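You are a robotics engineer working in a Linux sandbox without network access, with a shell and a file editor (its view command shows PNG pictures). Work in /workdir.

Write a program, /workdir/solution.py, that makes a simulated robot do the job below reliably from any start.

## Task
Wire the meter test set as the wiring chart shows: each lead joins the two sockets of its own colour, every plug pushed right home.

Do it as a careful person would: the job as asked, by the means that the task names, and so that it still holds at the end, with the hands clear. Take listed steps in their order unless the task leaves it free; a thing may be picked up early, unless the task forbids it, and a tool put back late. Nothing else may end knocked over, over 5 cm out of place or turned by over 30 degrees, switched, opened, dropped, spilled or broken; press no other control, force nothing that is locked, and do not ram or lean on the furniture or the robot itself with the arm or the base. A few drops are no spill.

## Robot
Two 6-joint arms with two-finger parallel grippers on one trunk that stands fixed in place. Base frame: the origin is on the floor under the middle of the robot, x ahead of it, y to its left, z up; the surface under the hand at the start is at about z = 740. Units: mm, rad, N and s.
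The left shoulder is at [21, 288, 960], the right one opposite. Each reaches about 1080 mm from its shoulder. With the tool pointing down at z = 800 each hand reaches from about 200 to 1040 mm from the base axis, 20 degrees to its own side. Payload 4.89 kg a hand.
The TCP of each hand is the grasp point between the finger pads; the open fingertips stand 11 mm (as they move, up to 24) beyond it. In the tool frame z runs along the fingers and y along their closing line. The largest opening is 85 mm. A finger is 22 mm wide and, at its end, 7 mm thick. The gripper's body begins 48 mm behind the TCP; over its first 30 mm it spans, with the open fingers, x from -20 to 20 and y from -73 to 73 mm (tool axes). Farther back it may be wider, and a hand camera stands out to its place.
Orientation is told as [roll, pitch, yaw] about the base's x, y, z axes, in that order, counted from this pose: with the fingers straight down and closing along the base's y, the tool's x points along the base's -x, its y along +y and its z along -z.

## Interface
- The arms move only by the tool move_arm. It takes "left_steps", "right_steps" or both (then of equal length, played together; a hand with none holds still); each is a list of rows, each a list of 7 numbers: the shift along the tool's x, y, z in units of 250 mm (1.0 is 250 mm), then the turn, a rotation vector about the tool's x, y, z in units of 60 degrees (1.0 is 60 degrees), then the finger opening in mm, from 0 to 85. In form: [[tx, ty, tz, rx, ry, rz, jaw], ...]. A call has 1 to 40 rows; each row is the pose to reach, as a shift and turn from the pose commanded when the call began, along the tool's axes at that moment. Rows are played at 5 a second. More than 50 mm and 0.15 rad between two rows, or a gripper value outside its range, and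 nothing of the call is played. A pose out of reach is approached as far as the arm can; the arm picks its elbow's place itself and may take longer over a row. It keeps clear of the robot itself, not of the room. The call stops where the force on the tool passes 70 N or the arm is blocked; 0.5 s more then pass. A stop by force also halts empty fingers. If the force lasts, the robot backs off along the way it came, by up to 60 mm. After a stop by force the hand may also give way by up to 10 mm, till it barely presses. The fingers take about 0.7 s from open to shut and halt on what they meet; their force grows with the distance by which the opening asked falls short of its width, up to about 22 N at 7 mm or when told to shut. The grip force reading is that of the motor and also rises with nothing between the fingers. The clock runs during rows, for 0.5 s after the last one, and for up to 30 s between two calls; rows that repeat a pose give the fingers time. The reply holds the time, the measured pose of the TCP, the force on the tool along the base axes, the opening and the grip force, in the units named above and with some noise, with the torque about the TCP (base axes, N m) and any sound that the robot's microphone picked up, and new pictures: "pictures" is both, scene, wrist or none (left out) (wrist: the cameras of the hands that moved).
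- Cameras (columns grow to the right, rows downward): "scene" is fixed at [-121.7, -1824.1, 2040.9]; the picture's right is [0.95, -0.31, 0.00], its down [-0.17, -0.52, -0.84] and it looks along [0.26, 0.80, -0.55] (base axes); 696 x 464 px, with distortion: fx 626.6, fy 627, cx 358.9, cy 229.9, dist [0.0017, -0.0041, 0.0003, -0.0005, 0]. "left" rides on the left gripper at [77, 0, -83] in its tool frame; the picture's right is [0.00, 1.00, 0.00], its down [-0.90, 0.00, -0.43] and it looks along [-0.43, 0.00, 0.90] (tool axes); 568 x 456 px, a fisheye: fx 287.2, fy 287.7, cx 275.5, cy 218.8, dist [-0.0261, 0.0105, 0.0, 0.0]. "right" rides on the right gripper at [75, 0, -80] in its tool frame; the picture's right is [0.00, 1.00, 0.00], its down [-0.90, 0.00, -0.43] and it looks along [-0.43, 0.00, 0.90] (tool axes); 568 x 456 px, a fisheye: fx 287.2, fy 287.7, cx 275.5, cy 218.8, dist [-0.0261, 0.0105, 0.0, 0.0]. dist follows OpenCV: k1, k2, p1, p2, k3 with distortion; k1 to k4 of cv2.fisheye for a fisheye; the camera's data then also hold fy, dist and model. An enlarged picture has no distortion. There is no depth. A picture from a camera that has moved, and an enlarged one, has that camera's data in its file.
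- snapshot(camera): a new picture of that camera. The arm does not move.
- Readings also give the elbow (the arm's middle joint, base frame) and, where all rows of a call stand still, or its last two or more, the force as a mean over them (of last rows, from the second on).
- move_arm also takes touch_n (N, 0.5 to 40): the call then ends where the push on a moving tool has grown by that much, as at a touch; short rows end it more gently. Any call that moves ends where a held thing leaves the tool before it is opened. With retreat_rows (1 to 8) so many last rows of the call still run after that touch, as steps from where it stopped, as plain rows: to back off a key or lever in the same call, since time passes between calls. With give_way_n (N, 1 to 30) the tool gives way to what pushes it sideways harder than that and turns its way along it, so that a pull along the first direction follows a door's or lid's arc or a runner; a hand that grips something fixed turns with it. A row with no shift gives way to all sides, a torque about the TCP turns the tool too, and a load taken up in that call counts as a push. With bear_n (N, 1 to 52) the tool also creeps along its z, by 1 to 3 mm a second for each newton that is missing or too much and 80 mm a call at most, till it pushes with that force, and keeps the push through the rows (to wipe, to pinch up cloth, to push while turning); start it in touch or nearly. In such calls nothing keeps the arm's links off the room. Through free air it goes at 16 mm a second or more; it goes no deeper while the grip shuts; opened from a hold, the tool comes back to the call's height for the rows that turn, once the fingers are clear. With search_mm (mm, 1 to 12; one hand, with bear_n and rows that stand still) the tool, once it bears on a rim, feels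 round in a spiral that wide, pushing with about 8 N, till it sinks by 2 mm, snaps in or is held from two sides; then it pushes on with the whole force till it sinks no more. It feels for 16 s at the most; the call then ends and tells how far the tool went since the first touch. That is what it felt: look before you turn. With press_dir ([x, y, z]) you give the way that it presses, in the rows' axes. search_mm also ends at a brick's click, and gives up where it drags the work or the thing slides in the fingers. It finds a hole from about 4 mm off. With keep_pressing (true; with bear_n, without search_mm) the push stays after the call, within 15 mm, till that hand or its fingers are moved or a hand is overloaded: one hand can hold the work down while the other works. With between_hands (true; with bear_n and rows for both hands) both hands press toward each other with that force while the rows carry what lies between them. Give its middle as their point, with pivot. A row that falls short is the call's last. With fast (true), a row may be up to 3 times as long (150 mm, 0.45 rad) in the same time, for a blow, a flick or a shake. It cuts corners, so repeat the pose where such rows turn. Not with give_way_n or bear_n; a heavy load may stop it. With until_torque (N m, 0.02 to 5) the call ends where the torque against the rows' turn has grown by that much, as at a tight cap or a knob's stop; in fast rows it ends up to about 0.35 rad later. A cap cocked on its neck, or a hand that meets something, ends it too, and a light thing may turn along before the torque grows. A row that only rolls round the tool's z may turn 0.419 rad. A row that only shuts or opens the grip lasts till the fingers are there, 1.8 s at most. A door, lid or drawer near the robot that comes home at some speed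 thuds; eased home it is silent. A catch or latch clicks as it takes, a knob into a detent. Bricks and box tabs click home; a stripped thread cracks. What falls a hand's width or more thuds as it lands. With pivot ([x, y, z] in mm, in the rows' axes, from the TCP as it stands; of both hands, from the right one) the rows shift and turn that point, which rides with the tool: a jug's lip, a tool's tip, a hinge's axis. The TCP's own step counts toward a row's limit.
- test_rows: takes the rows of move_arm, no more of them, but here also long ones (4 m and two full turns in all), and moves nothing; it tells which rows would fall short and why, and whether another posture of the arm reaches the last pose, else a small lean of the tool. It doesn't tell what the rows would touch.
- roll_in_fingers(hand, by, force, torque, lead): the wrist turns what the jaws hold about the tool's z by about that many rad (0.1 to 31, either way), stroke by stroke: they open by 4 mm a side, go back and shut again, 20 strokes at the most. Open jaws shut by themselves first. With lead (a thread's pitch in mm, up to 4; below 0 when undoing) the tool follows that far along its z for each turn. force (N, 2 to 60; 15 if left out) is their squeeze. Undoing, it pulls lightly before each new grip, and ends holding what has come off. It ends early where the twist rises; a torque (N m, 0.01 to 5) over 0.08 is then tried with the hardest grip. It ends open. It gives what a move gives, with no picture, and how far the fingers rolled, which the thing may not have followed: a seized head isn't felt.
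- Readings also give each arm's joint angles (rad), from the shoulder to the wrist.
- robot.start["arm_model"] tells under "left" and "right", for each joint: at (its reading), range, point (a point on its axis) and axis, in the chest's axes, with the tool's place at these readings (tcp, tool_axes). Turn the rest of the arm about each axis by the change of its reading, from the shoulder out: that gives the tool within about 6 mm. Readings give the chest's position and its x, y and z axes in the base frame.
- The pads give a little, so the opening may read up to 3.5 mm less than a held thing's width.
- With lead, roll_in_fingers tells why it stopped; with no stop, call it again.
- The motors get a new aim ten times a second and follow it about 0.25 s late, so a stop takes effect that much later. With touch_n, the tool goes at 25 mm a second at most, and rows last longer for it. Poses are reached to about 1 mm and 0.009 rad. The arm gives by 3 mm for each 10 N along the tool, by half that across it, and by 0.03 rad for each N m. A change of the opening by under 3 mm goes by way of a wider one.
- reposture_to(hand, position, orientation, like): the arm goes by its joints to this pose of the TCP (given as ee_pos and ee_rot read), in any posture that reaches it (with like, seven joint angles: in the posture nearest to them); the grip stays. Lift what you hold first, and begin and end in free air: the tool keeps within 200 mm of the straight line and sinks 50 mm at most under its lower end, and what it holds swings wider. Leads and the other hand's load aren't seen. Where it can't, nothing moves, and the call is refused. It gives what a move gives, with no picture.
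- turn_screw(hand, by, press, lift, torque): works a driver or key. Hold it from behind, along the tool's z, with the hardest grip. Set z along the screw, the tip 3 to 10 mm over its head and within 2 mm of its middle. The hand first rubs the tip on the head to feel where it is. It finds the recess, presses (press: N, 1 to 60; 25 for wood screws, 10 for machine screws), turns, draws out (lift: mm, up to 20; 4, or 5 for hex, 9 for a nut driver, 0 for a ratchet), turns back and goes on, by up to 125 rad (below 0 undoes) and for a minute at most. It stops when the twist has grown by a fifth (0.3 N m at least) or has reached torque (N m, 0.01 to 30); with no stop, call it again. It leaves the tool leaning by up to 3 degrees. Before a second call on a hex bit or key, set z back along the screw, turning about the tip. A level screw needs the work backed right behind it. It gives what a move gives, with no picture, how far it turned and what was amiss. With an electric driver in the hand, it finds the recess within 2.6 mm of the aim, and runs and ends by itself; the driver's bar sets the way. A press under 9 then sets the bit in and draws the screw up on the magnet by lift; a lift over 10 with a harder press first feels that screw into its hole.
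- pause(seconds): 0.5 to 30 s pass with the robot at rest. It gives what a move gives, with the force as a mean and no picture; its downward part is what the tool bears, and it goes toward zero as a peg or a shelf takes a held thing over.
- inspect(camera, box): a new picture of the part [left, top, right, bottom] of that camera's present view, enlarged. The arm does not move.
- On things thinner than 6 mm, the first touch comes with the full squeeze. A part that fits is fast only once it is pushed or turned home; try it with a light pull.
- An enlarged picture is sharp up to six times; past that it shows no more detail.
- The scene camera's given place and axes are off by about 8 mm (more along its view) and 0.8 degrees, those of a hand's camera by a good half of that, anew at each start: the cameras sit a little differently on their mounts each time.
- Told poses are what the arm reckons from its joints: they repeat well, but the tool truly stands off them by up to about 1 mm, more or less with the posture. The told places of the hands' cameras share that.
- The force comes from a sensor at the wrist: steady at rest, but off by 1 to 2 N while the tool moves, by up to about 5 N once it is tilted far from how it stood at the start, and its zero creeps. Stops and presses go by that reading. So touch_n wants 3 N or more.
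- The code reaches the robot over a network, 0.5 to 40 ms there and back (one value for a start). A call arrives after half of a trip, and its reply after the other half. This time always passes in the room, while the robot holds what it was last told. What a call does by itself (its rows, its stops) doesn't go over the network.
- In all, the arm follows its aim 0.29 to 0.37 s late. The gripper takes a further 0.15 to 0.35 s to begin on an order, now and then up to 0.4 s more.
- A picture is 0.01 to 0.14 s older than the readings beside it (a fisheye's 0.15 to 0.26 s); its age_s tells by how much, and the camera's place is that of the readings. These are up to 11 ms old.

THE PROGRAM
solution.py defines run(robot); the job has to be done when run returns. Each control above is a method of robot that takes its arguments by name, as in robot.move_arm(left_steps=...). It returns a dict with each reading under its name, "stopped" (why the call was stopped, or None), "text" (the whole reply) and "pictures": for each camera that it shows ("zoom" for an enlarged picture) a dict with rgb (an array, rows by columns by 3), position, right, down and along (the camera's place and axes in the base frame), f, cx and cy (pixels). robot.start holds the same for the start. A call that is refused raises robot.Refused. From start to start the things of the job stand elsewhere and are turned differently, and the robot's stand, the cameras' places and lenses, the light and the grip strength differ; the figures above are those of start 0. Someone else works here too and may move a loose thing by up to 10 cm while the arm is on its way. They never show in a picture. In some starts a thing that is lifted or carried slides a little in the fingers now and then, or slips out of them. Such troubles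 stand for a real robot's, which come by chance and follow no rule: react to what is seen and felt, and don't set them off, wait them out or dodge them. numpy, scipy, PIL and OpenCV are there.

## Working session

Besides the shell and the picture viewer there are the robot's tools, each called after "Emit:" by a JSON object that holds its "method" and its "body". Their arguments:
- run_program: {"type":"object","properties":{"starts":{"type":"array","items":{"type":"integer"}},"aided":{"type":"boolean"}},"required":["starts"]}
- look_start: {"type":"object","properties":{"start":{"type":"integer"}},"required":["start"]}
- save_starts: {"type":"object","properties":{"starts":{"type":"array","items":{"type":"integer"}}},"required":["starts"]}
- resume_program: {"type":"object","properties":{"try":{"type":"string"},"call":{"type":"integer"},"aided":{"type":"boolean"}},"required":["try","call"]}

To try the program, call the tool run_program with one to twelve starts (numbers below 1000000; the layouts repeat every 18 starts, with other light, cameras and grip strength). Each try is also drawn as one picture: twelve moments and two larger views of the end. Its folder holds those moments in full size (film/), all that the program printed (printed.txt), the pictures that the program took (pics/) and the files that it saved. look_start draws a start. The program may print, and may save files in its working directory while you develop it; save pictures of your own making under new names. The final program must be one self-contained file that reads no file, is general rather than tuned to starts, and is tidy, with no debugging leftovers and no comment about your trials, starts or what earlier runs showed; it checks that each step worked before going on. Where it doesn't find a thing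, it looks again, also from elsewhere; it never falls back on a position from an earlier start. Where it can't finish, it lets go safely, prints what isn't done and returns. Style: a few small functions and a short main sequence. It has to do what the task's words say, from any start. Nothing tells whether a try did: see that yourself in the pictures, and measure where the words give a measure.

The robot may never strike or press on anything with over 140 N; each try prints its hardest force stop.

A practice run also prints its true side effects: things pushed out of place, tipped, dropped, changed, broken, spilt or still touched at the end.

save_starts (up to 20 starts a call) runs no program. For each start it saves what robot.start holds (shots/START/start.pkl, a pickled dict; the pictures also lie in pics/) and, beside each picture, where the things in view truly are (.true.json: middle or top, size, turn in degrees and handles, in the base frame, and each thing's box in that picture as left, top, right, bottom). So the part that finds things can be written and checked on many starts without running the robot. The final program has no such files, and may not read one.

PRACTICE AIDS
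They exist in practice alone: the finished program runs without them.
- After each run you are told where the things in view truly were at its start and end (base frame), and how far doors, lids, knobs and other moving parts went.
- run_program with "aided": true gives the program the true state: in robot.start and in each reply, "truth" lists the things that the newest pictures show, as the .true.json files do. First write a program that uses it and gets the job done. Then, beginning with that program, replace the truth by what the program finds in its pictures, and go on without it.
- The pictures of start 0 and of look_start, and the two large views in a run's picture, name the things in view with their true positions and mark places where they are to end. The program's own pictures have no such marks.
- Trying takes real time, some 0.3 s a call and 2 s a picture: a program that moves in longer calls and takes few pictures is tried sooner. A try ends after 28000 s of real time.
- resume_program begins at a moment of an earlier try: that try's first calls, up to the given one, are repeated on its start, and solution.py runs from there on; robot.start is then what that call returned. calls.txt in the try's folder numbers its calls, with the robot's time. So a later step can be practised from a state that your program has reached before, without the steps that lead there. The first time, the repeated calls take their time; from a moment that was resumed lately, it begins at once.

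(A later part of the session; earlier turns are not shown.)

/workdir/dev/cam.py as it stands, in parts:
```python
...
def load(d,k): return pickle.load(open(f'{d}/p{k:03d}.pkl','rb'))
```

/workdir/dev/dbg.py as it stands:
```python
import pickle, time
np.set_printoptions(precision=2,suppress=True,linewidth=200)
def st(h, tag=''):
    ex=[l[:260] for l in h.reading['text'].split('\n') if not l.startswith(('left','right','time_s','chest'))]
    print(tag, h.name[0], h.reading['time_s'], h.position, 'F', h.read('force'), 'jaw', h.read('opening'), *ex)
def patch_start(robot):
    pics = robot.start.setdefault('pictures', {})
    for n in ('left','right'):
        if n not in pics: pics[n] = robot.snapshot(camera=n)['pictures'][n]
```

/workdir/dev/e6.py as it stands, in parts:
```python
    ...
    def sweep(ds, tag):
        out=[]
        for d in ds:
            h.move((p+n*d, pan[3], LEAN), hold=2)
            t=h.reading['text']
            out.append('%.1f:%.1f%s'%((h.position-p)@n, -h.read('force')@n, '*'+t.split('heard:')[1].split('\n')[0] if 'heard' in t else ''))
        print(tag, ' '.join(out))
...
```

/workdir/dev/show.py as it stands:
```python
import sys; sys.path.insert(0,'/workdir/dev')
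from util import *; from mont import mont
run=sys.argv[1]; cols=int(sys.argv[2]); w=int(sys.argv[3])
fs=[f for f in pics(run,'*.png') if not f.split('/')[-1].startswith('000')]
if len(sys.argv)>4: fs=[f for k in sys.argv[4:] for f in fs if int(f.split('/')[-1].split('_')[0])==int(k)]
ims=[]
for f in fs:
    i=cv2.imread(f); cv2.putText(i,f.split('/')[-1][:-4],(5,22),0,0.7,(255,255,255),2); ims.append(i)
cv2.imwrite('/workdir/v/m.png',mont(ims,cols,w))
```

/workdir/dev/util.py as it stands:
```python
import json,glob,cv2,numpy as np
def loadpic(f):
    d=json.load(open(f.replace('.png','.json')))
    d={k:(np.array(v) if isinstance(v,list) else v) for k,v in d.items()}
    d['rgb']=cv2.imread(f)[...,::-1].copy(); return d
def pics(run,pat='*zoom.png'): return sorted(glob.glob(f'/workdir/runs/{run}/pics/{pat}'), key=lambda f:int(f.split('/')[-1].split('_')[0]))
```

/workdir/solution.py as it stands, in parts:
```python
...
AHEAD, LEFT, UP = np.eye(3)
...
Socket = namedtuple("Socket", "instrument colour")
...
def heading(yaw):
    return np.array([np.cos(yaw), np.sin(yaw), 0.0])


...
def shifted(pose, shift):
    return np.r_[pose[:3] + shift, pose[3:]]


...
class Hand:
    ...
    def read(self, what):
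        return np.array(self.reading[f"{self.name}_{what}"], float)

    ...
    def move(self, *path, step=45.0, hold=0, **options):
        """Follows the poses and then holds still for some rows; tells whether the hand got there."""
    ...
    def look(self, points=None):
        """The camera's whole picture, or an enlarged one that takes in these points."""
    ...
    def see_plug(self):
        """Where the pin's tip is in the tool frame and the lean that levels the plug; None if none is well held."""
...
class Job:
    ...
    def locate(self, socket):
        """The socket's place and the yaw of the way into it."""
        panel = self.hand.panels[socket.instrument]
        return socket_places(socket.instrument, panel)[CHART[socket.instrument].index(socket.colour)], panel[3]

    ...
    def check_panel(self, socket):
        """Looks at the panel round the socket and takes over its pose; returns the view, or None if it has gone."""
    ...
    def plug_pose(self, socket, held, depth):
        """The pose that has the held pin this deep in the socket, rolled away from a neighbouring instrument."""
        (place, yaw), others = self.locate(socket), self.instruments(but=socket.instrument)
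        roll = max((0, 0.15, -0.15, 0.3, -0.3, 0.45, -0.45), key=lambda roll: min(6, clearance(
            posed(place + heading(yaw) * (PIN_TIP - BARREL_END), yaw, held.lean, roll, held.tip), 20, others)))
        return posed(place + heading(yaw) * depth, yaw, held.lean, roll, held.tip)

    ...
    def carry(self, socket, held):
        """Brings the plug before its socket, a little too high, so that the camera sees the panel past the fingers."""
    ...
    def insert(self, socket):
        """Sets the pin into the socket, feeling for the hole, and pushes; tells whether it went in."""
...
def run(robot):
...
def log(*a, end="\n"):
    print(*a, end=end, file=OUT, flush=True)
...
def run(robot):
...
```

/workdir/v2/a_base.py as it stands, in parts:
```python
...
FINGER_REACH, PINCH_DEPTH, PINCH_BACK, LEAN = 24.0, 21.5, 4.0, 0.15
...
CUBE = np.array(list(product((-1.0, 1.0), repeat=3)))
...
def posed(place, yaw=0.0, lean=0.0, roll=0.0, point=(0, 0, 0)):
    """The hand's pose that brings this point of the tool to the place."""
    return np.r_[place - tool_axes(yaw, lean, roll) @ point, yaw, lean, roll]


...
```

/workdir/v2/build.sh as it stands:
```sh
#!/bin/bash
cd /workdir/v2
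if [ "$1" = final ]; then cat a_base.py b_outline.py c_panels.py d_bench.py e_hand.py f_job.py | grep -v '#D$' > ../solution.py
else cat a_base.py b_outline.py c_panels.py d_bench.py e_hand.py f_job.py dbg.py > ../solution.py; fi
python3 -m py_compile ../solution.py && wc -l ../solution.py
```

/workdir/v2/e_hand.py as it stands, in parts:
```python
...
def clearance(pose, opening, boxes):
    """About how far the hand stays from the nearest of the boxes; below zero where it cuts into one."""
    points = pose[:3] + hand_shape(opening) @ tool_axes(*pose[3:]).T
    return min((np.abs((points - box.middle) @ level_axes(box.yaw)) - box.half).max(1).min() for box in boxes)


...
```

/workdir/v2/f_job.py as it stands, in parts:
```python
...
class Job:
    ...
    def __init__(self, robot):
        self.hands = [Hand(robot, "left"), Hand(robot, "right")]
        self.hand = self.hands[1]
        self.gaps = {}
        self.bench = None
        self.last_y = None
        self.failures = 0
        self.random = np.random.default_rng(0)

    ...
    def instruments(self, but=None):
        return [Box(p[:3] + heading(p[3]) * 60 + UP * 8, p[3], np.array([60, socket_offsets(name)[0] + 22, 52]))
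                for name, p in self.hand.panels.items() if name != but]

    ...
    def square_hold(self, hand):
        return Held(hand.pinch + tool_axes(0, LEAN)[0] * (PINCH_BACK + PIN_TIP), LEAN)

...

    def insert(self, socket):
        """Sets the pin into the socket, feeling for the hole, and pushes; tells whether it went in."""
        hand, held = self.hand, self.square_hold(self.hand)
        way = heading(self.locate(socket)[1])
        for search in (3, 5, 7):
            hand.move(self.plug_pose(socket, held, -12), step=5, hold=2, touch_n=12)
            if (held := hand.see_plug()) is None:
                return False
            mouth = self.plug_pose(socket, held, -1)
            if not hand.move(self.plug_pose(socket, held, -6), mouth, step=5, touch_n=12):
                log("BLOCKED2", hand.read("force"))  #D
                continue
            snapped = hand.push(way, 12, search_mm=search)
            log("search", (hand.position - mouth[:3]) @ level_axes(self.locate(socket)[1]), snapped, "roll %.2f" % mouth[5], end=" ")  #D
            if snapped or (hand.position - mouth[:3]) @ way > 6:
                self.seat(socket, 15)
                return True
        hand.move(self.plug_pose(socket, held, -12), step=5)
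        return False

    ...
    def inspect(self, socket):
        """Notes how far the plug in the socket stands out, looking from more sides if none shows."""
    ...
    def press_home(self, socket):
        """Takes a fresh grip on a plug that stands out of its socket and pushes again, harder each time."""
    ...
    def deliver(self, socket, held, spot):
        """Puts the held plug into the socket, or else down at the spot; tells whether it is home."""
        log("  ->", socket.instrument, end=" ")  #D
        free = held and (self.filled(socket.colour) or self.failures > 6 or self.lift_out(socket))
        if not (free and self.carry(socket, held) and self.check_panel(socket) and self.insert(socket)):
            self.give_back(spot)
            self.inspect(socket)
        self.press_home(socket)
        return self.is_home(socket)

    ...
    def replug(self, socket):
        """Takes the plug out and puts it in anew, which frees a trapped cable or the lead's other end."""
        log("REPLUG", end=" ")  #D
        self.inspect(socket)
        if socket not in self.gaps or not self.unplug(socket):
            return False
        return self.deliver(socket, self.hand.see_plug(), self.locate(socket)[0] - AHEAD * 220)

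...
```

View /workdir/v/m.png

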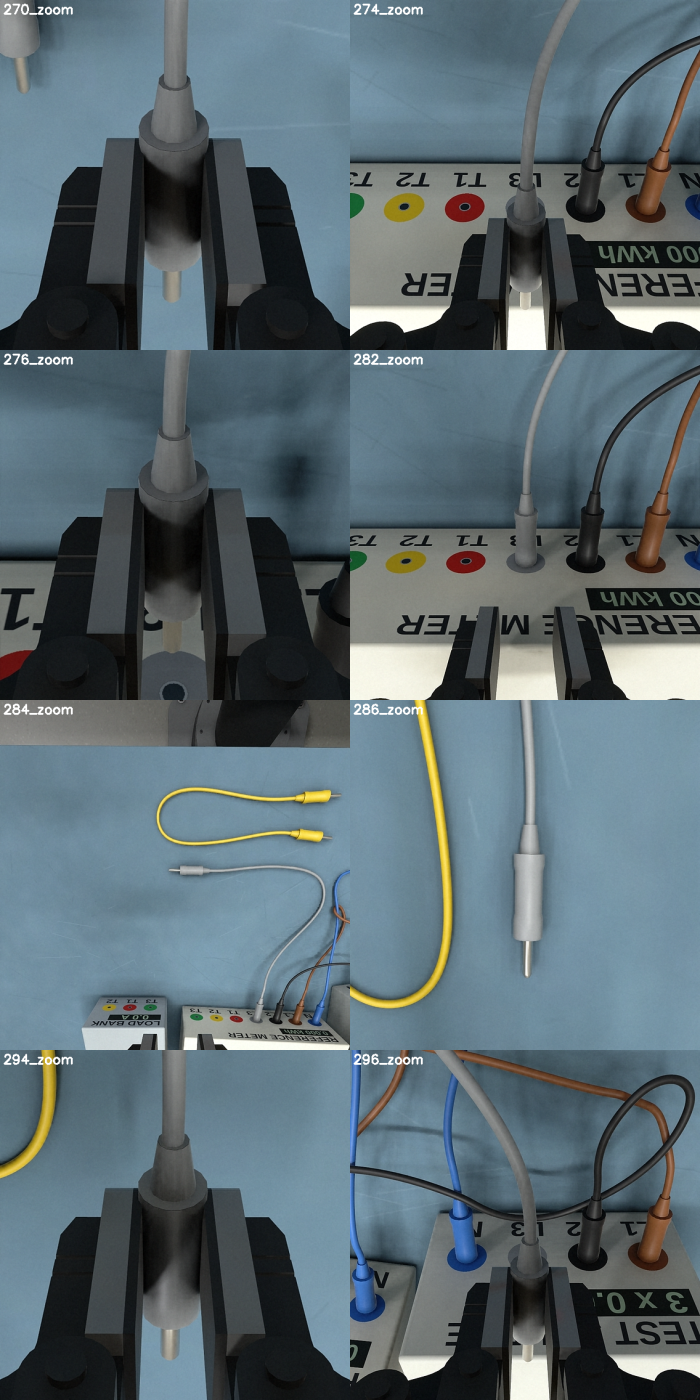

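```bash
cd /workdir && python3 dev/show.py 016_start29 3 1400 298 305 319 873 875 882 889 891 897 904 906 913; grep -n "" runs/016_start29/calls.txt | sed -n '800,850p' | cut -c1-100 | tr '\n' ';'
```

```text
800:800 1685.5 s move_arm;801:801 1685.5 s inspect;802:802 1702.7 s move_arm;803:803 1702.7 s inspect;804:804 1706.8 s move_arm;805:805 1706.8 s inspect;806:806 1708.2 s move_arm;807:807 1713.9 s move_arm;808:808 1715.5 s move_arm;809:809 1717.3 s move_arm;810:810 1719.2 s move_arm;811:811 1719.2 s inspect;812:812 1722.8 s move_arm;813:813 1722.8 s inspect;814:814 1724.4 s move_arm;815:815 1724.4 s inspect;816:816 1726.0 s move_arm;817:817 1726.1 s inspect;818:818 1727.4 s move_arm;819:819 1729.2 s move_arm;820:820 1730.6 s move_arm;821:821 1732.2 s move_arm;822:822 1734.0 s move_arm;823:823 1735.8 s move_arm;824:824 1735.8 s inspect;825:825 1737.1 s move_arm;826:826 1738.9 s move_arm;827:827 1740.3 s move_arm;828:828 1741.9 s move_arm;829:829 1743.5 s move_arm;830:830 1745.3 s move_arm;831:831 1745.4 s inspect;832:832 1746.9 s move_arm;833:833 1746.9 s inspect;834:834 1748.2 s move_arm;835:835 1750.2 s move_arm;836:836 1755.8 s move_arm;837:837 1758.3 s move_arm;838:838 1759.9 s move_arm;839:839 1759.9 s inspect;840:840 1761.2 s move_arm;841:841 1763.0 s move_arm;842:842 1764.2 s move_arm;843:843 1765.8 s move_arm;844:844 1767.4 s move_arm;845:845 1769.2 s move_arm;846:846 1769.2 s inspect;847:847 1771.0 s move_arm;848:848 1771.0 s inspect;849:849 1773.0 s move_arm;850:850 1774.8 s move_arm;
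```

View /workdir/v/m.png

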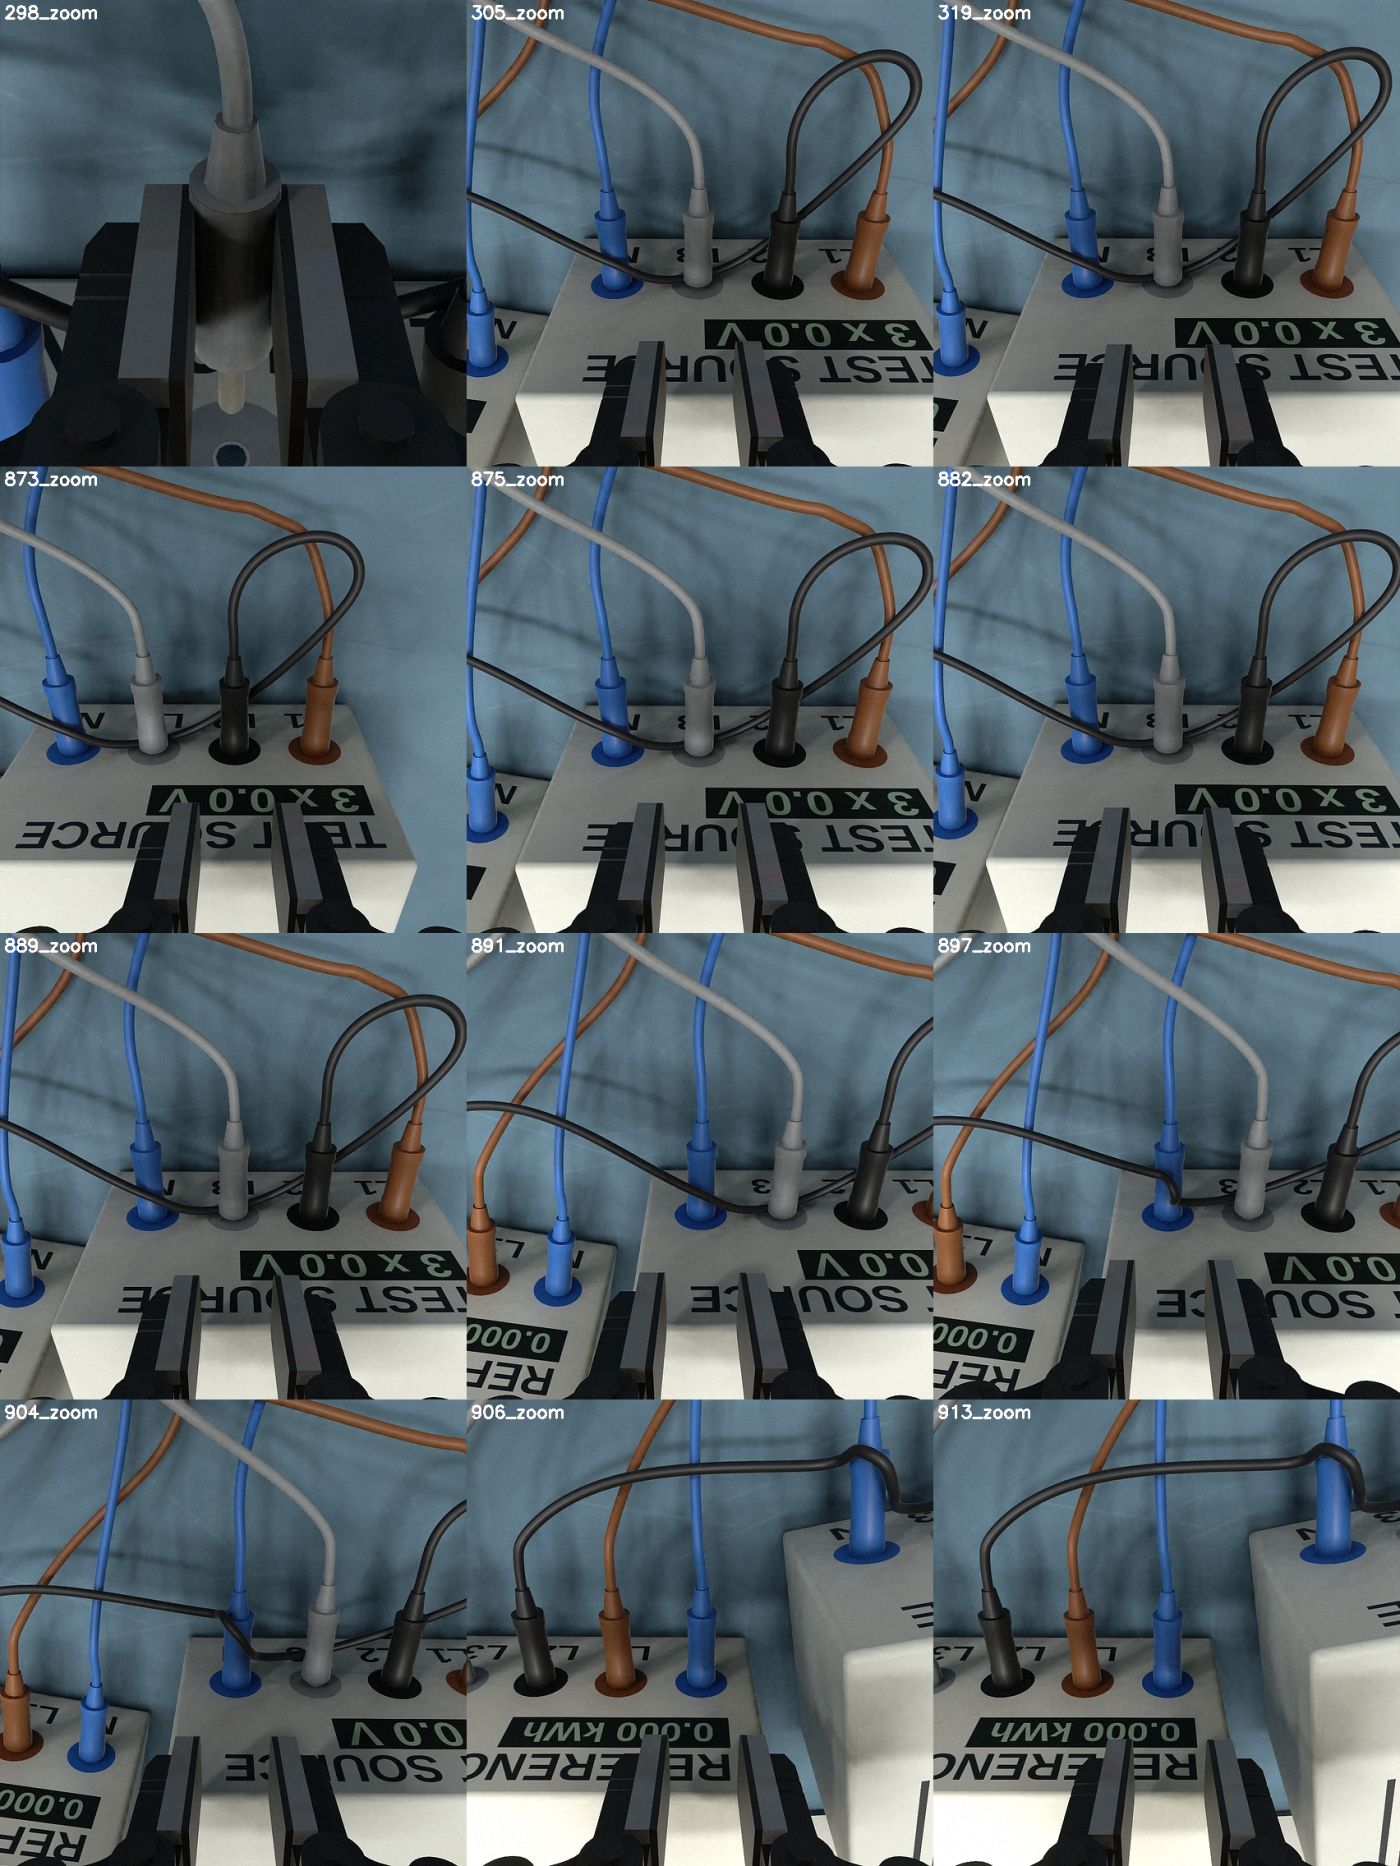

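```bash
cd /workdir
ls runs/016_start29/*.pkl | tr '\n' ' '; ls dev | tr '\n' ' '; cat v2/t_pin.py; python3 -c "
import pickle;print(pickle.load(open('runs/016_start29/state245.pkl','rb')))"
```

```text
runs/016_start29/state107.pkl runs/016_start29/state129.pkl runs/016_start29/state151.pkl runs/016_start29/state173.pkl runs/016_start29/state195.pkl runs/016_start29/state216.pkl runs/016_start29/state245.pkl runs/016_start29/state32.pkl runs/016_start29/state57.pkl runs/016_start29/state670.pkl runs/016_start29/state692.pkl runs/016_start29/state713.pkl runs/016_start29/state740.pkl runs/016_start29/state762.pkl runs/016_start29/state78.pkl runs/016_start29/state789.pkl runs/016_start29/state86.pkl a_panels.py b_bench.py base.py bench.py c_hand.py cal0.pkl cal5.pkl cam.py consts.py core.py d_main1.py dbg.py e1.py e2.py e3.py e4.py e5.py e6.py idx.py init.py land.py lg.sh mont.py show.py sm.py surv.py t1.py t2.py t3.py t4.py t5.py t6.py t7.py top.py util.py import sys,pickle,glob,types; sys.path.insert(0,'/workdir/dev')
from util import *
exec(''.join(open(f'/workdir/v2/{n}.py').read() for n in ('a_base','b_outline','c_panels','d_bench')))
for a in sys.argv[1:]:
    run,n,side,colour=a.split(':'); n=int(n); side=int(side)
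    st=pickle.load(open(sorted(glob.glob(f'/workdir/runs/{run}/state*.pkl'))[0],'rb'))['hands'][side]
    v=View(loadpic(f'/workdir/runs/{run}/pics/{n:03d}_zoom.png'),st['mount'])
    mid=np.r_[st['panels']['meter'][0]-170,v.position[1],746.]
    g=plane_grid(mid,AHEAD,LEFT,185,210,1.0)
    b=BenchMap(v,g,g[...,0]>st['panels']['meter'][0]-35)
    for p in b.match(PLUG_ZONES,colour,np.radians(np.arange(0,360,10)),0.45): print(a,p.score,p.place,b.pin_crossed(p),b.room(p.place + heading(p.yaw) * (PIN_TIP - 5), p.yaw), b.room(p.place-heading(p.yaw)*4,p.yaw))
{'hand': 1, 'gaps': {('meter', 'blue'): np.float64(-0.44488851762999193), ('source', 'blue'): np.float64(-0.6976545925456508), ('meter', 'brown'): np.float64(-0.5907520766040535), ('source', 'brown'): np.float64(-0.5328257963769083), ('meter', 'black'): np.float64(-0.3231698791959814), ('source', 'black'): np.float64(-0.5938104739961623), ('meter', 'grey'): np.float64(-0.4971634570556809)}, 'last_y': np.float64(-205.16790725924898), 'hands': [{'mount': array([-3.71730126e+00, -6.90409549e+00,  1.68742577e+00, -9.63130955e-03,
        2.57679016e-03, -9.90979292e-03]), 'panels': {'meter': array([ 6.04945584e+02, -6.51679073e+01,  7.82029731e+02, -5.48965869e-02]), 'source': array([5.47386689e+02, 1.49244956e+02, 7.82657271e+02, 1.45501881e-01]), 'load': array([ 5.82052038e+02, -2.78253297e+02,  7.81366482e+02, -6.42565382e-03])}, 'pinch': array([ 0.        ,  1.71987696, 21.5       ])}, {'mount': array([-6.23932950e-01, -2.56898497e+00,  3.36820253e+00, -5.03973804e-03,
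        3.00012551e-04, -2.84006536e-03]), 'panels': {'meter': array([ 6.06004930e+02, -6.65658953e+01,  7.80688253e+02, -5.89180392e-02]), 'source': array([5.49710516e+02, 1.46935498e+02, 7.80473523e+02, 1.36790709e-01]), 'load': array([ 5.81091993e+02, -2.80107682e+02,  7.81601737e+02, -2.39703133e-03])}, 'pinch': array([ 0.        ,  0.93153195, 21.5       ])}]}
```

```bash
cd /workdir/v2 && cat > mkres.py <<'E'
"""mkres.py STATE.pkl EXP.py : debug build + experiment with the state embedded"""
import sys, pickle, subprocess, numpy as np
st = pickle.load(open(sys.argv[1], 'rb'))
subprocess.run('./build.sh', cwd='/workdir/v2', shell=True)
lit = dict(hand=st['hand'], gaps={k: float(v) for k, v in st['gaps'].items()}, last_y=float(st['last_y'] or 0),
           hands=[dict(mount=h['mount'].tolist(), pinch=h['pinch'].tolist(), panels={k: v.tolist() for k, v in h['panels'].items()}) for h in st['hands']])
with open('/workdir/solution.py', 'a') as f:
    f.write('\nSTATE = %r\n' % lit + '''
def load(job):
    job.hand = job.hands[STATE["hand"]]; job.last_y = STATE["last_y"]
    job.gaps = {Socket(*k): v for k, v in STATE["gaps"].items()}
    for h, s in zip(job.hands, STATE["hands"]):
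        h.mount, h.pinch, h.panels = np.array(s["mount"]), np.array(s["pinch"]), {k: np.array(v) for k, v in s["panels"].items()}
''' + open(sys.argv[2]).read())
E
cat > x1.py <<'E'
def RESUME(job):
    load(job); hand = job.hand; hand.jaw = 0.0
    socket = Socket("source", "grey")
    held = hand.see_plug()
    job.carry(socket, held); job.check_panel(socket)
    near = job.plug_pose(socket, held, -2.5)
    hand.move(shifted(near, UP * 20), step=10, touch_n=8)
    hand.move(shifted(near, UP * -30), step=5, touch_n=6); log("swept", hand.position - near[:3], hand.read("force"))
    hand.look()
    way = heading(job.locate(socket)[1])
    hand.move(shifted(hand.pose, way * -25), step=5, touch_n=6)
    hand.move(shifted(near, -way * 20 + UP * 72), step=10, hold=2); job.check_panel(socket)
    job.insert(socket)
    print(open("log.txt").read())
E
python3 mkres.py ../runs/016_start29/state245.pkl x1.py
```

```text
1020 ../solution.py
```

Emit:
{"method": "resume_program", "body": {"try": "016_start29", "call": 256}}

```text
start 29: the program ran to its end; ended at 642 s after 20 calls; force stops 0; side effects: none; picture: runs/017_start29/film.png
truly, at the start (base frame, mm): brown test lead middle [450.0, -150.0, 743.0]; brown test plug middle [435.0, -29.0, 746.0], turned 0.0 degrees; brown test plug middle [475.0, -29.0, 746.0], turned 0.0 degrees; black test lead middle [383.0, -150.0, 744.0]; black test plug middle [367.0, -29.0, 746.0], turned 0.0 degrees; black test plug middle [408.0, -29.0, 746.0], turned 0.0 degrees; grey test lead middle [339.0, -442.0, 744.0]; grey test plug middle [460.0, -431.0, 746.0], turned -94.0 degrees; grey test plug middle [458.0, -472.0, 746.0], turned -94.0 degrees; blue test lead middle [483.0, 201.0, 743.0];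 blue test plug middle [463.0, 321.0, 746.0], turned 1.0 degrees; blue test plug middle [503.0, 322.0, 746.0], turned 1.0 degrees; red test lead middle [397.0, 187.0, 743.0]; red test plug middle [389.0, 309.0, 746.0], turned -4.0 degrees; red test plug middle [428.0, 306.0, 746.0], turned -4.0 degrees; yellow test lead middle [320.0, -143.0, 743.0]
truly, at the end (base frame, mm): brown test lead middle [475.0, 79.0, 764.0]; brown test plug middle [596.0, 2.0, 782.0], turned -93.0 degrees; brown test plug middle [528.0, 196.0, 782.0], turned -81.0 degrees; black test lead middle [510.0, 101.0, 781.0]; black test plug middle [594.0, -32.0, 782.0], turned -94.0 degrees; black test plug middle [533.0, 162.0, 782.0], turned -82.0 degrees; grey test lead middle [479.0, 21.0, 768.0]; grey test plug middle [592.0, -66.0, 782.0], turned -94.0 degrees; grey test plug middle [538.0, 129.0, 782.0], turned -83.0 degrees; blue test lead middle [455.0, 57.0, 761.0]; blue test plug middle [542.0, 95.0, 782.0], turned -81.0 degrees; blue test plug middle [597.0, 36.0, 782.0], turned -93.0 degrees; red test lead middle [397.0, 187.0, 743.0]; red test plug middle [389.0, 309.0, 746.0], turned -4.0 degrees; red test plug middle [428.0, 306.0, 746.0], turned -4.0 degrees; yellow test lead middle [317.0, -143.0, 743.0]
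held 0.71 [-0.8 -0.5 -1.2] p1 jaw 12.2 [-0.1 -0.6 -0.7]
panel 0.67 [-0.2  0.6  0.3] swept [ -0.2   0.5 -30.8] [-1.  -0.4  1. ]
panel 0.60 [-0.3  0.3  0. ] held 0.67 [ 1.3  0.6 -1.8] p-0 jaw 12.2 [-0.8 -0.3  0.4]
[snap] search [18.2  0.6 -0.5] True roll 0.00 panel 0.72 [0.2 0.  0. ] gap 0.58 -0.4

{Socket(instrument='meter', colour='blue'): -0.44488851762999193, Socket(instrument='source', colour='blue'): -0.6976545925456508, Socket(instrument='meter', colour='brown'): -0.5907520766040535, Socket(instrument='source', colour='brown'): -0.5328257963769083, Socket(instrument='meter', colour='black'): -0.3231698791959814, Socket(instrument='source', colour='black'): -0.5938104739961623, Socket(instrument='meter', colour='grey'): -0.4971634570556809, Socket(instrument='source', colour='grey'): np.float64(-0.3892245009520723)}
```

```bash
cd /workdir && ls runs/017_start29/pics | grep png | tr '\n' ' '; python3 dev/show.py 017_start29 3 1400
```

```text
295_zoom.png 296_left.png 297_right.png 298_zoom.png 300_zoom.png 303_right.png 306_zoom.png 309_zoom.png 315_zoom.png 
```

View /workdir/v/m.png

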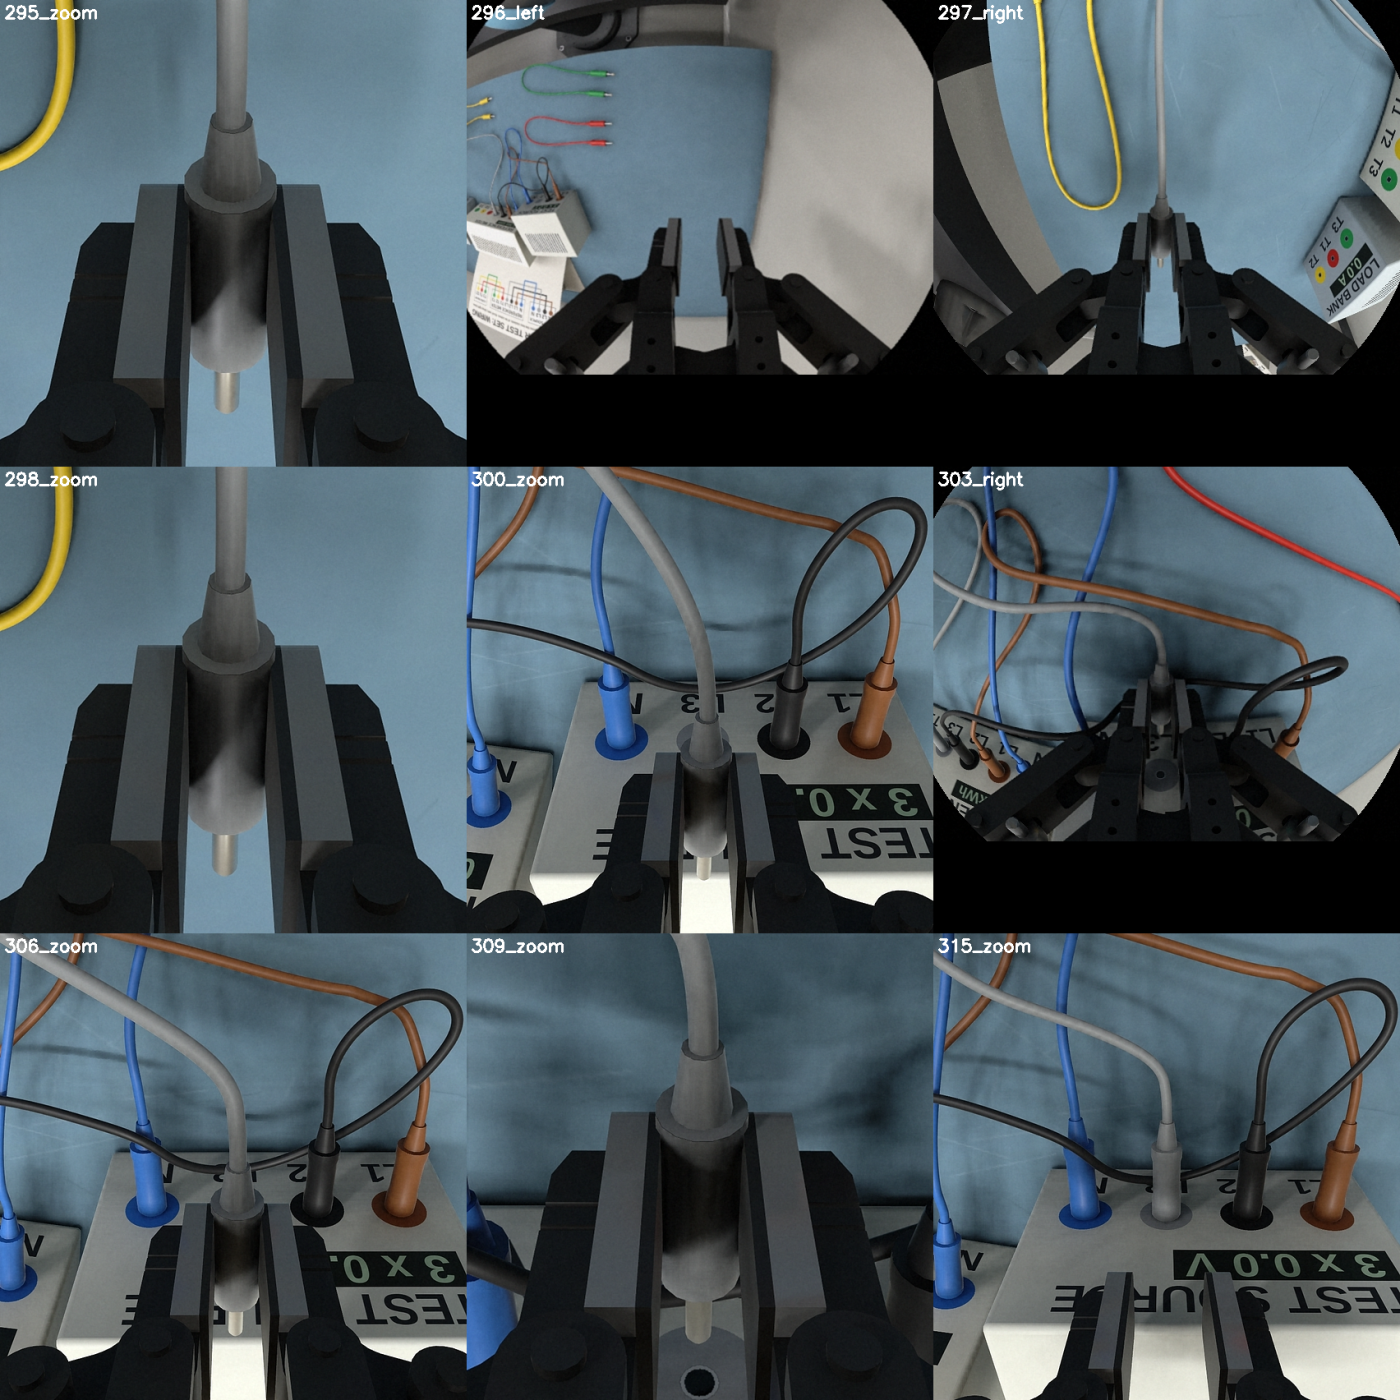

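```bash
cd /workdir/v2 && python3 - <<'E'
p='f_job.py'; s=open(p).read()
def rep(a,b):
    global s
    assert s.count(a)==1,a
    s=s.replace(a,b)
rep('''    def insert(self, socket):
        """Sets the pin into the socket, feeling for the hole, and pushes; tells whether it went in."""
        hand, held = self.hand, self.square_hold(self.hand)
        way = heading(self.locate(socket)[1])
''','''    def sweep(self, socket, held):
        """Strokes the held plug down the panel and back, which clears away a cable that runs across the socket."""
        hand, way = self.hand, heading(self.locate(socket)[1])
        near = self.plug_pose(socket, held, -2)
        hand.move(shifted(near, UP * 20), shifted(near, UP * -28), step=5, touch_n=6)
        log("SWEPT", hand.position - near[:3], hand.read("force"), end=" ")  #D
        hand.move(shifted(hand.pose, way * -25), shifted(near, UP * 20 - way * 20), step=5, touch_n=6)

    def insert(self, socket, held):
        """Sets the pin into the socket, feeling for the hole, and pushes; tells whether it went in."""
        hand, way = self.hand, heading(self.locate(socket)[1])
        if socket in self.stiff:
            self.sweep(socket, held)
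''')
rep('''        self.gaps = {}
''','''        self.gaps, self.stiff = {}, set()
''')
rep("self.check_panel(socket) and self.insert(socket)):","self.check_panel(socket) and self.insert(socket, held)):")
open(p,'w').write(s)
E
cat > x1.py <<'E'
def RESUME(job):
    load(job); hand = job.hand
    socket = Socket("source", "grey")
    job.stiff.add(socket); job.failures = 1
    print(job.replug(socket))
    print(open("log.txt").read()); job.gaps = 0
E
python3 mkres.py ../runs/016_start29/state245.pkl x1.py
```

```text
1029 ../solution.py
```

Emit:
{"method": "resume_program", "body": {"try": "016_start29", "call": 287}}

```text
start 29: the program ran to its end; ended at 741 s after 44 calls; force stops 0; side effects: none; picture: runs/018_start29/film.png
truly, at the start (base frame, mm): brown test lead middle [450.0, -150.0, 743.0]; brown test plug middle [435.0, -29.0, 746.0], turned 0.0 degrees; brown test plug middle [475.0, -29.0, 746.0], turned 0.0 degrees; black test lead middle [383.0, -150.0, 744.0]; black test plug middle [367.0, -29.0, 746.0], turned 0.0 degrees; black test plug middle [408.0, -29.0, 746.0], turned 0.0 degrees; grey test lead middle [339.0, -442.0, 744.0]; grey test plug middle [460.0, -431.0, 746.0], turned -94.0 degrees; grey test plug middle [458.0, -472.0, 746.0], turned -94.0 degrees; blue test lead middle [483.0, 201.0, 743.0]; blue test plug middle [463.0, 321.0, 746.0], turned 1.0 degrees; blue test plug middle [503.0, 322.0, 746.0], turned 1.0 degrees; red test lead middle [397.0, 187.0, 743.0]; red test plug middle [389.0, 309.0, 746.0], turned -4.0 degrees; red test plug middle [428.0, 306.0, 746.0], turned -4.0 degrees; yellow test lead middle [320.0, -143.0, 743.0]
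truly, at the end (base frame, mm): brown test lead middle [475.0, 79.0, 764.0]; brown test plug middle [596.0, 2.0, 782.0], turned -93.0 degrees; brown test plug middle [528.0, 196.0, 782.0], turned -81.0 degrees; black test lead middle [517.0, 103.0, 781.0]; black test plug middle [594.0, -32.0, 782.0], turned -94.0 degrees; black test plug middle [533.0, 162.0, 782.0], turned -82.0 degrees; grey test lead middle [476.0, 19.0, 769.0]; grey test plug middle [592.0, -66.0, 782.0], turned -93.0 degrees; grey test plug middle [536.0, 128.0, 782.0], turned -83.0 degrees; blue test lead middle [455.0, 60.0, 761.0]; blue test plug middle [543.0, 95.0, 782.0], turned -81.0 degrees; blue test plug middle [597.0, 36.0, 782.0], turned -93.0 degrees; red test lead middle [397.0, 187.0, 743.0]; red test plug middle [389.0, 309.0, 746.0], turned -4.0 degrees; red test plug middle [428.0, 306.0, 746.0], turned -4.0 degrees; yellow test lead middle [317.0, -143.0, 743.0]
False
REPLUG panel 0.65 [-0.1  0.6  0.5] gap 0.57 2.2
held 0.65 [ 1.4 -0.1 -0.4] p1 jaw 11.5 [-0.7 -0.4 -0.4]
  -> source panel 0.60 [-0.1  0.  -0. ] SWEPT [ -0.1   0.  -27.9] [-1.  -0.3  0.5] held 0.69 [ 1.1 -0.1 -0.6] p1 jaw 11.5 [-0.9 -0.7  0.5]
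search [16.1 -0.  -0.3] False roll 0.00 panel 0.68 [ 0.2  0.2 -0. ] gap 0.58 2.7
PRESS 15 panel 0.68 [-0.5 -0.2  0.1] gap 0.58 2.6
PRESS 18 panel 0.67 [ 0.5  0.2 -0.1] gap 0.58 2.6
PRESS 22 panel 0.65 [-0.5 -0.1  0.1] gap 0.58 2.5

0
```

```bash
cd /workdir && ls runs/018_start29/pics | grep png | tr '\n' ' '; python3 dev/show.py 018_start29 3 1400 $(ls runs/018_start29/pics | grep zoom.png | cut -d_ -f1 | sed -n '2,7p')
```

```text
330_zoom.png 331_left.png 332_right.png 334_zoom.png 340_zoom.png 342_zoom.png 346_zoom.png 353_zoom.png 360_zoom.png 367_zoom.png 374_zoom.png 
```

View /workdir/v/m.png

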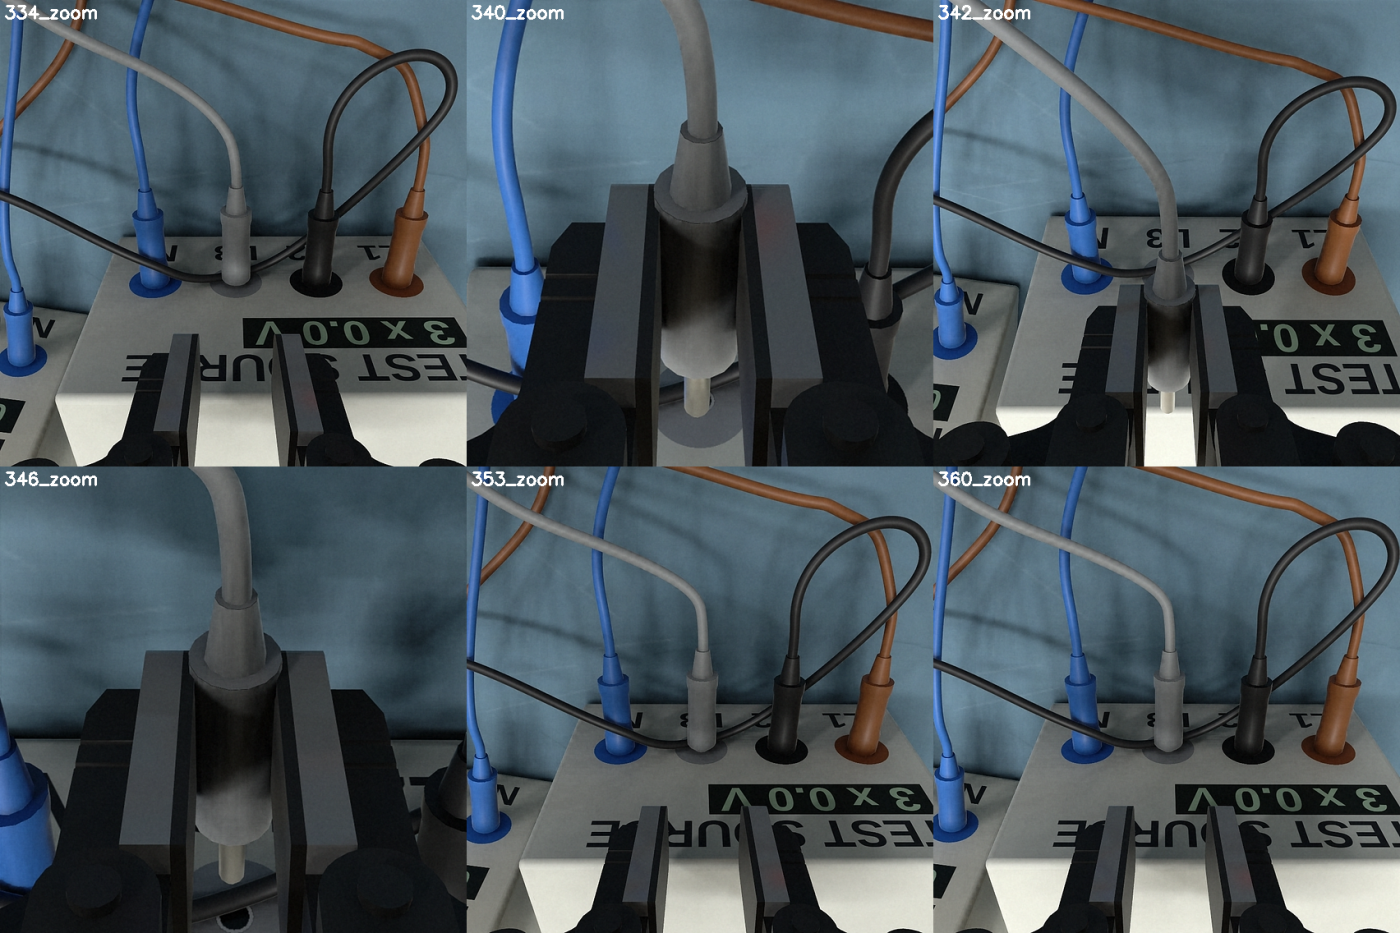

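```bash
cd /workdir/v2 && python3 - <<'E'
p='f_job.py'; s=open(p).read()
def rep(a,b):
    global s
    assert s.count(a)==1,a
    s=s.replace(a,b)
a=s.index('    def sweep('); b=s.index('    def insert(')
s=s[:a]+s[b:]
rep('''        if socket in self.stiff:
            self.sweep(socket, held)
''','')
rep('''        self.gaps, self.stiff = {}, set()
''','''        self.gaps = {}
''')
open(p,'w').write(s)
E
cat > x1.py <<'E'
def RESUME(job):
    load(job); hand = job.hand
    socket = Socket("source", "grey")
    job.inspect(socket)
    place, yaw = job.locate(socket); way = heading(yaw)
    corner = np.array([-11.0, 0, FINGER_REACH])
    near = posed(place - way * 1.5, yaw, 0.3, point=corner)
    log("clear", clearance(shifted(near, UP * -16), 16, job.instruments()))
    hand.jaw = 16.0
    hand.move(shifted(near, UP * 22), step=10, touch_n=6)
    hand.move(shifted(near, UP * -16), step=4, touch_n=10)
    log("COMB", hand.position - near[:3], hand.read("force"))
    hand.look(place + CUBE * [30, 40, 20])
    hand.move(shifted(hand.pose, way * -15), step=4, touch_n=6)
    job.inspect(socket)
    job.press_home(socket)
    print(open("log.txt").read()); job.gaps = 0
E
python3 mkres.py ../runs/016_start29/state245.pkl x1.py
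```

```text
1019 ../solution.py
```

Emit:
{"method": "resume_program", "body": {"try": "016_start29", "call": 287}}

```text
start 29: the program ran to its end; ended at 687 s after 18 calls; force stops 0; side effects: none; picture: runs/019_start29/film.png
truly, at the start (base frame, mm): brown test lead middle [450.0, -150.0, 743.0]; brown test plug middle [435.0, -29.0, 746.0], turned 0.0 degrees; brown test plug middle [475.0, -29.0, 746.0], turned 0.0 degrees; black test lead middle [383.0, -150.0, 744.0]; black test plug middle [367.0, -29.0, 746.0], turned 0.0 degrees; black test plug middle [408.0, -29.0, 746.0], turned 0.0 degrees; grey test lead middle [339.0, -442.0, 744.0]; grey test plug middle [460.0, -431.0, 746.0], turned -94.0 degrees; grey test plug middle [458.0, -472.0, 746.0], turned -94.0 degrees; blue test lead middle [483.0, 201.0, 743.0]; blue test plug middle [463.0, 321.0, 746.0], turned 1.0 degrees; blue test plug middle [503.0, 322.0, 746.0], turned 1.0 degrees; red test lead middle [397.0, 187.0, 743.0]; red test plug middle [389.0, 309.0, 746.0], turned -4.0 degrees; red test plug middle [428.0, 306.0, 746.0], turned -4.0 degrees; yellow test lead middle [320.0, -143.0, 743.0]
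truly, at the end (base frame, mm): brown test lead middle [474.0, 79.0, 765.0]; brown test plug middle [596.0, 2.0, 782.0], turned -93.0 degrees; brown test plug middle [528.0, 196.0, 782.0], turned -81.0 degrees; black test lead middle [517.0, 105.0, 781.0]; black test plug middle [594.0, -32.0, 782.0], turned -94.0 degrees; black test plug middle [533.0, 162.0, 782.0], turned -82.0 degrees; grey test lead middle [475.0, 21.0, 770.0]; grey test plug middle [592.0, -66.0, 782.0], turned -94.0 degrees; grey test plug middle [538.0, 128.0, 782.0], turned -82.0 degrees; blue test lead middle [455.0, 59.0, 762.0]; blue test plug middle [543.0, 95.0, 782.0], turned -81.0 degrees; blue test plug middle [597.0, 36.0, 782.0], turned -93.0 degrees; red test lead middle [397.0, 187.0, 743.0]; red test plug middle [389.0, 309.0, 746.0], turned -4.0 degrees; red test plug middle [428.0, 306.0, 746.0], turned -4.0 degrees; yellow test lead middle [317.0, -143.0, 743.0]
panel 0.66 [-0.6  0.4  0.6] gap 0.58 2.4
clear 1.4999999999999645
COMB [  0.4   0.3 -16.1] [-1.8  0.2  1.3]
panel 0.69 [ 0.5  0.4 -0.1] gap 0.63 2.6
PRESS 15 [snap] panel 0.70 [-0.3 -0.2 -0. ] gap 0.54 -0.5

0
```

```bash
cd /workdir && ls runs/019_start29/pics | grep png | tr '\n' ' '; python3 dev/show.py 019_start29 2 1200 $(ls runs/019_start29/pics | grep zoom.png | cut -d_ -f1 | sed -n '2,7p')
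```

```text
331_zoom.png 332_left.png 333_right.png 335_zoom.png 338_zoom.png 341_zoom.png 348_zoom.png 
```

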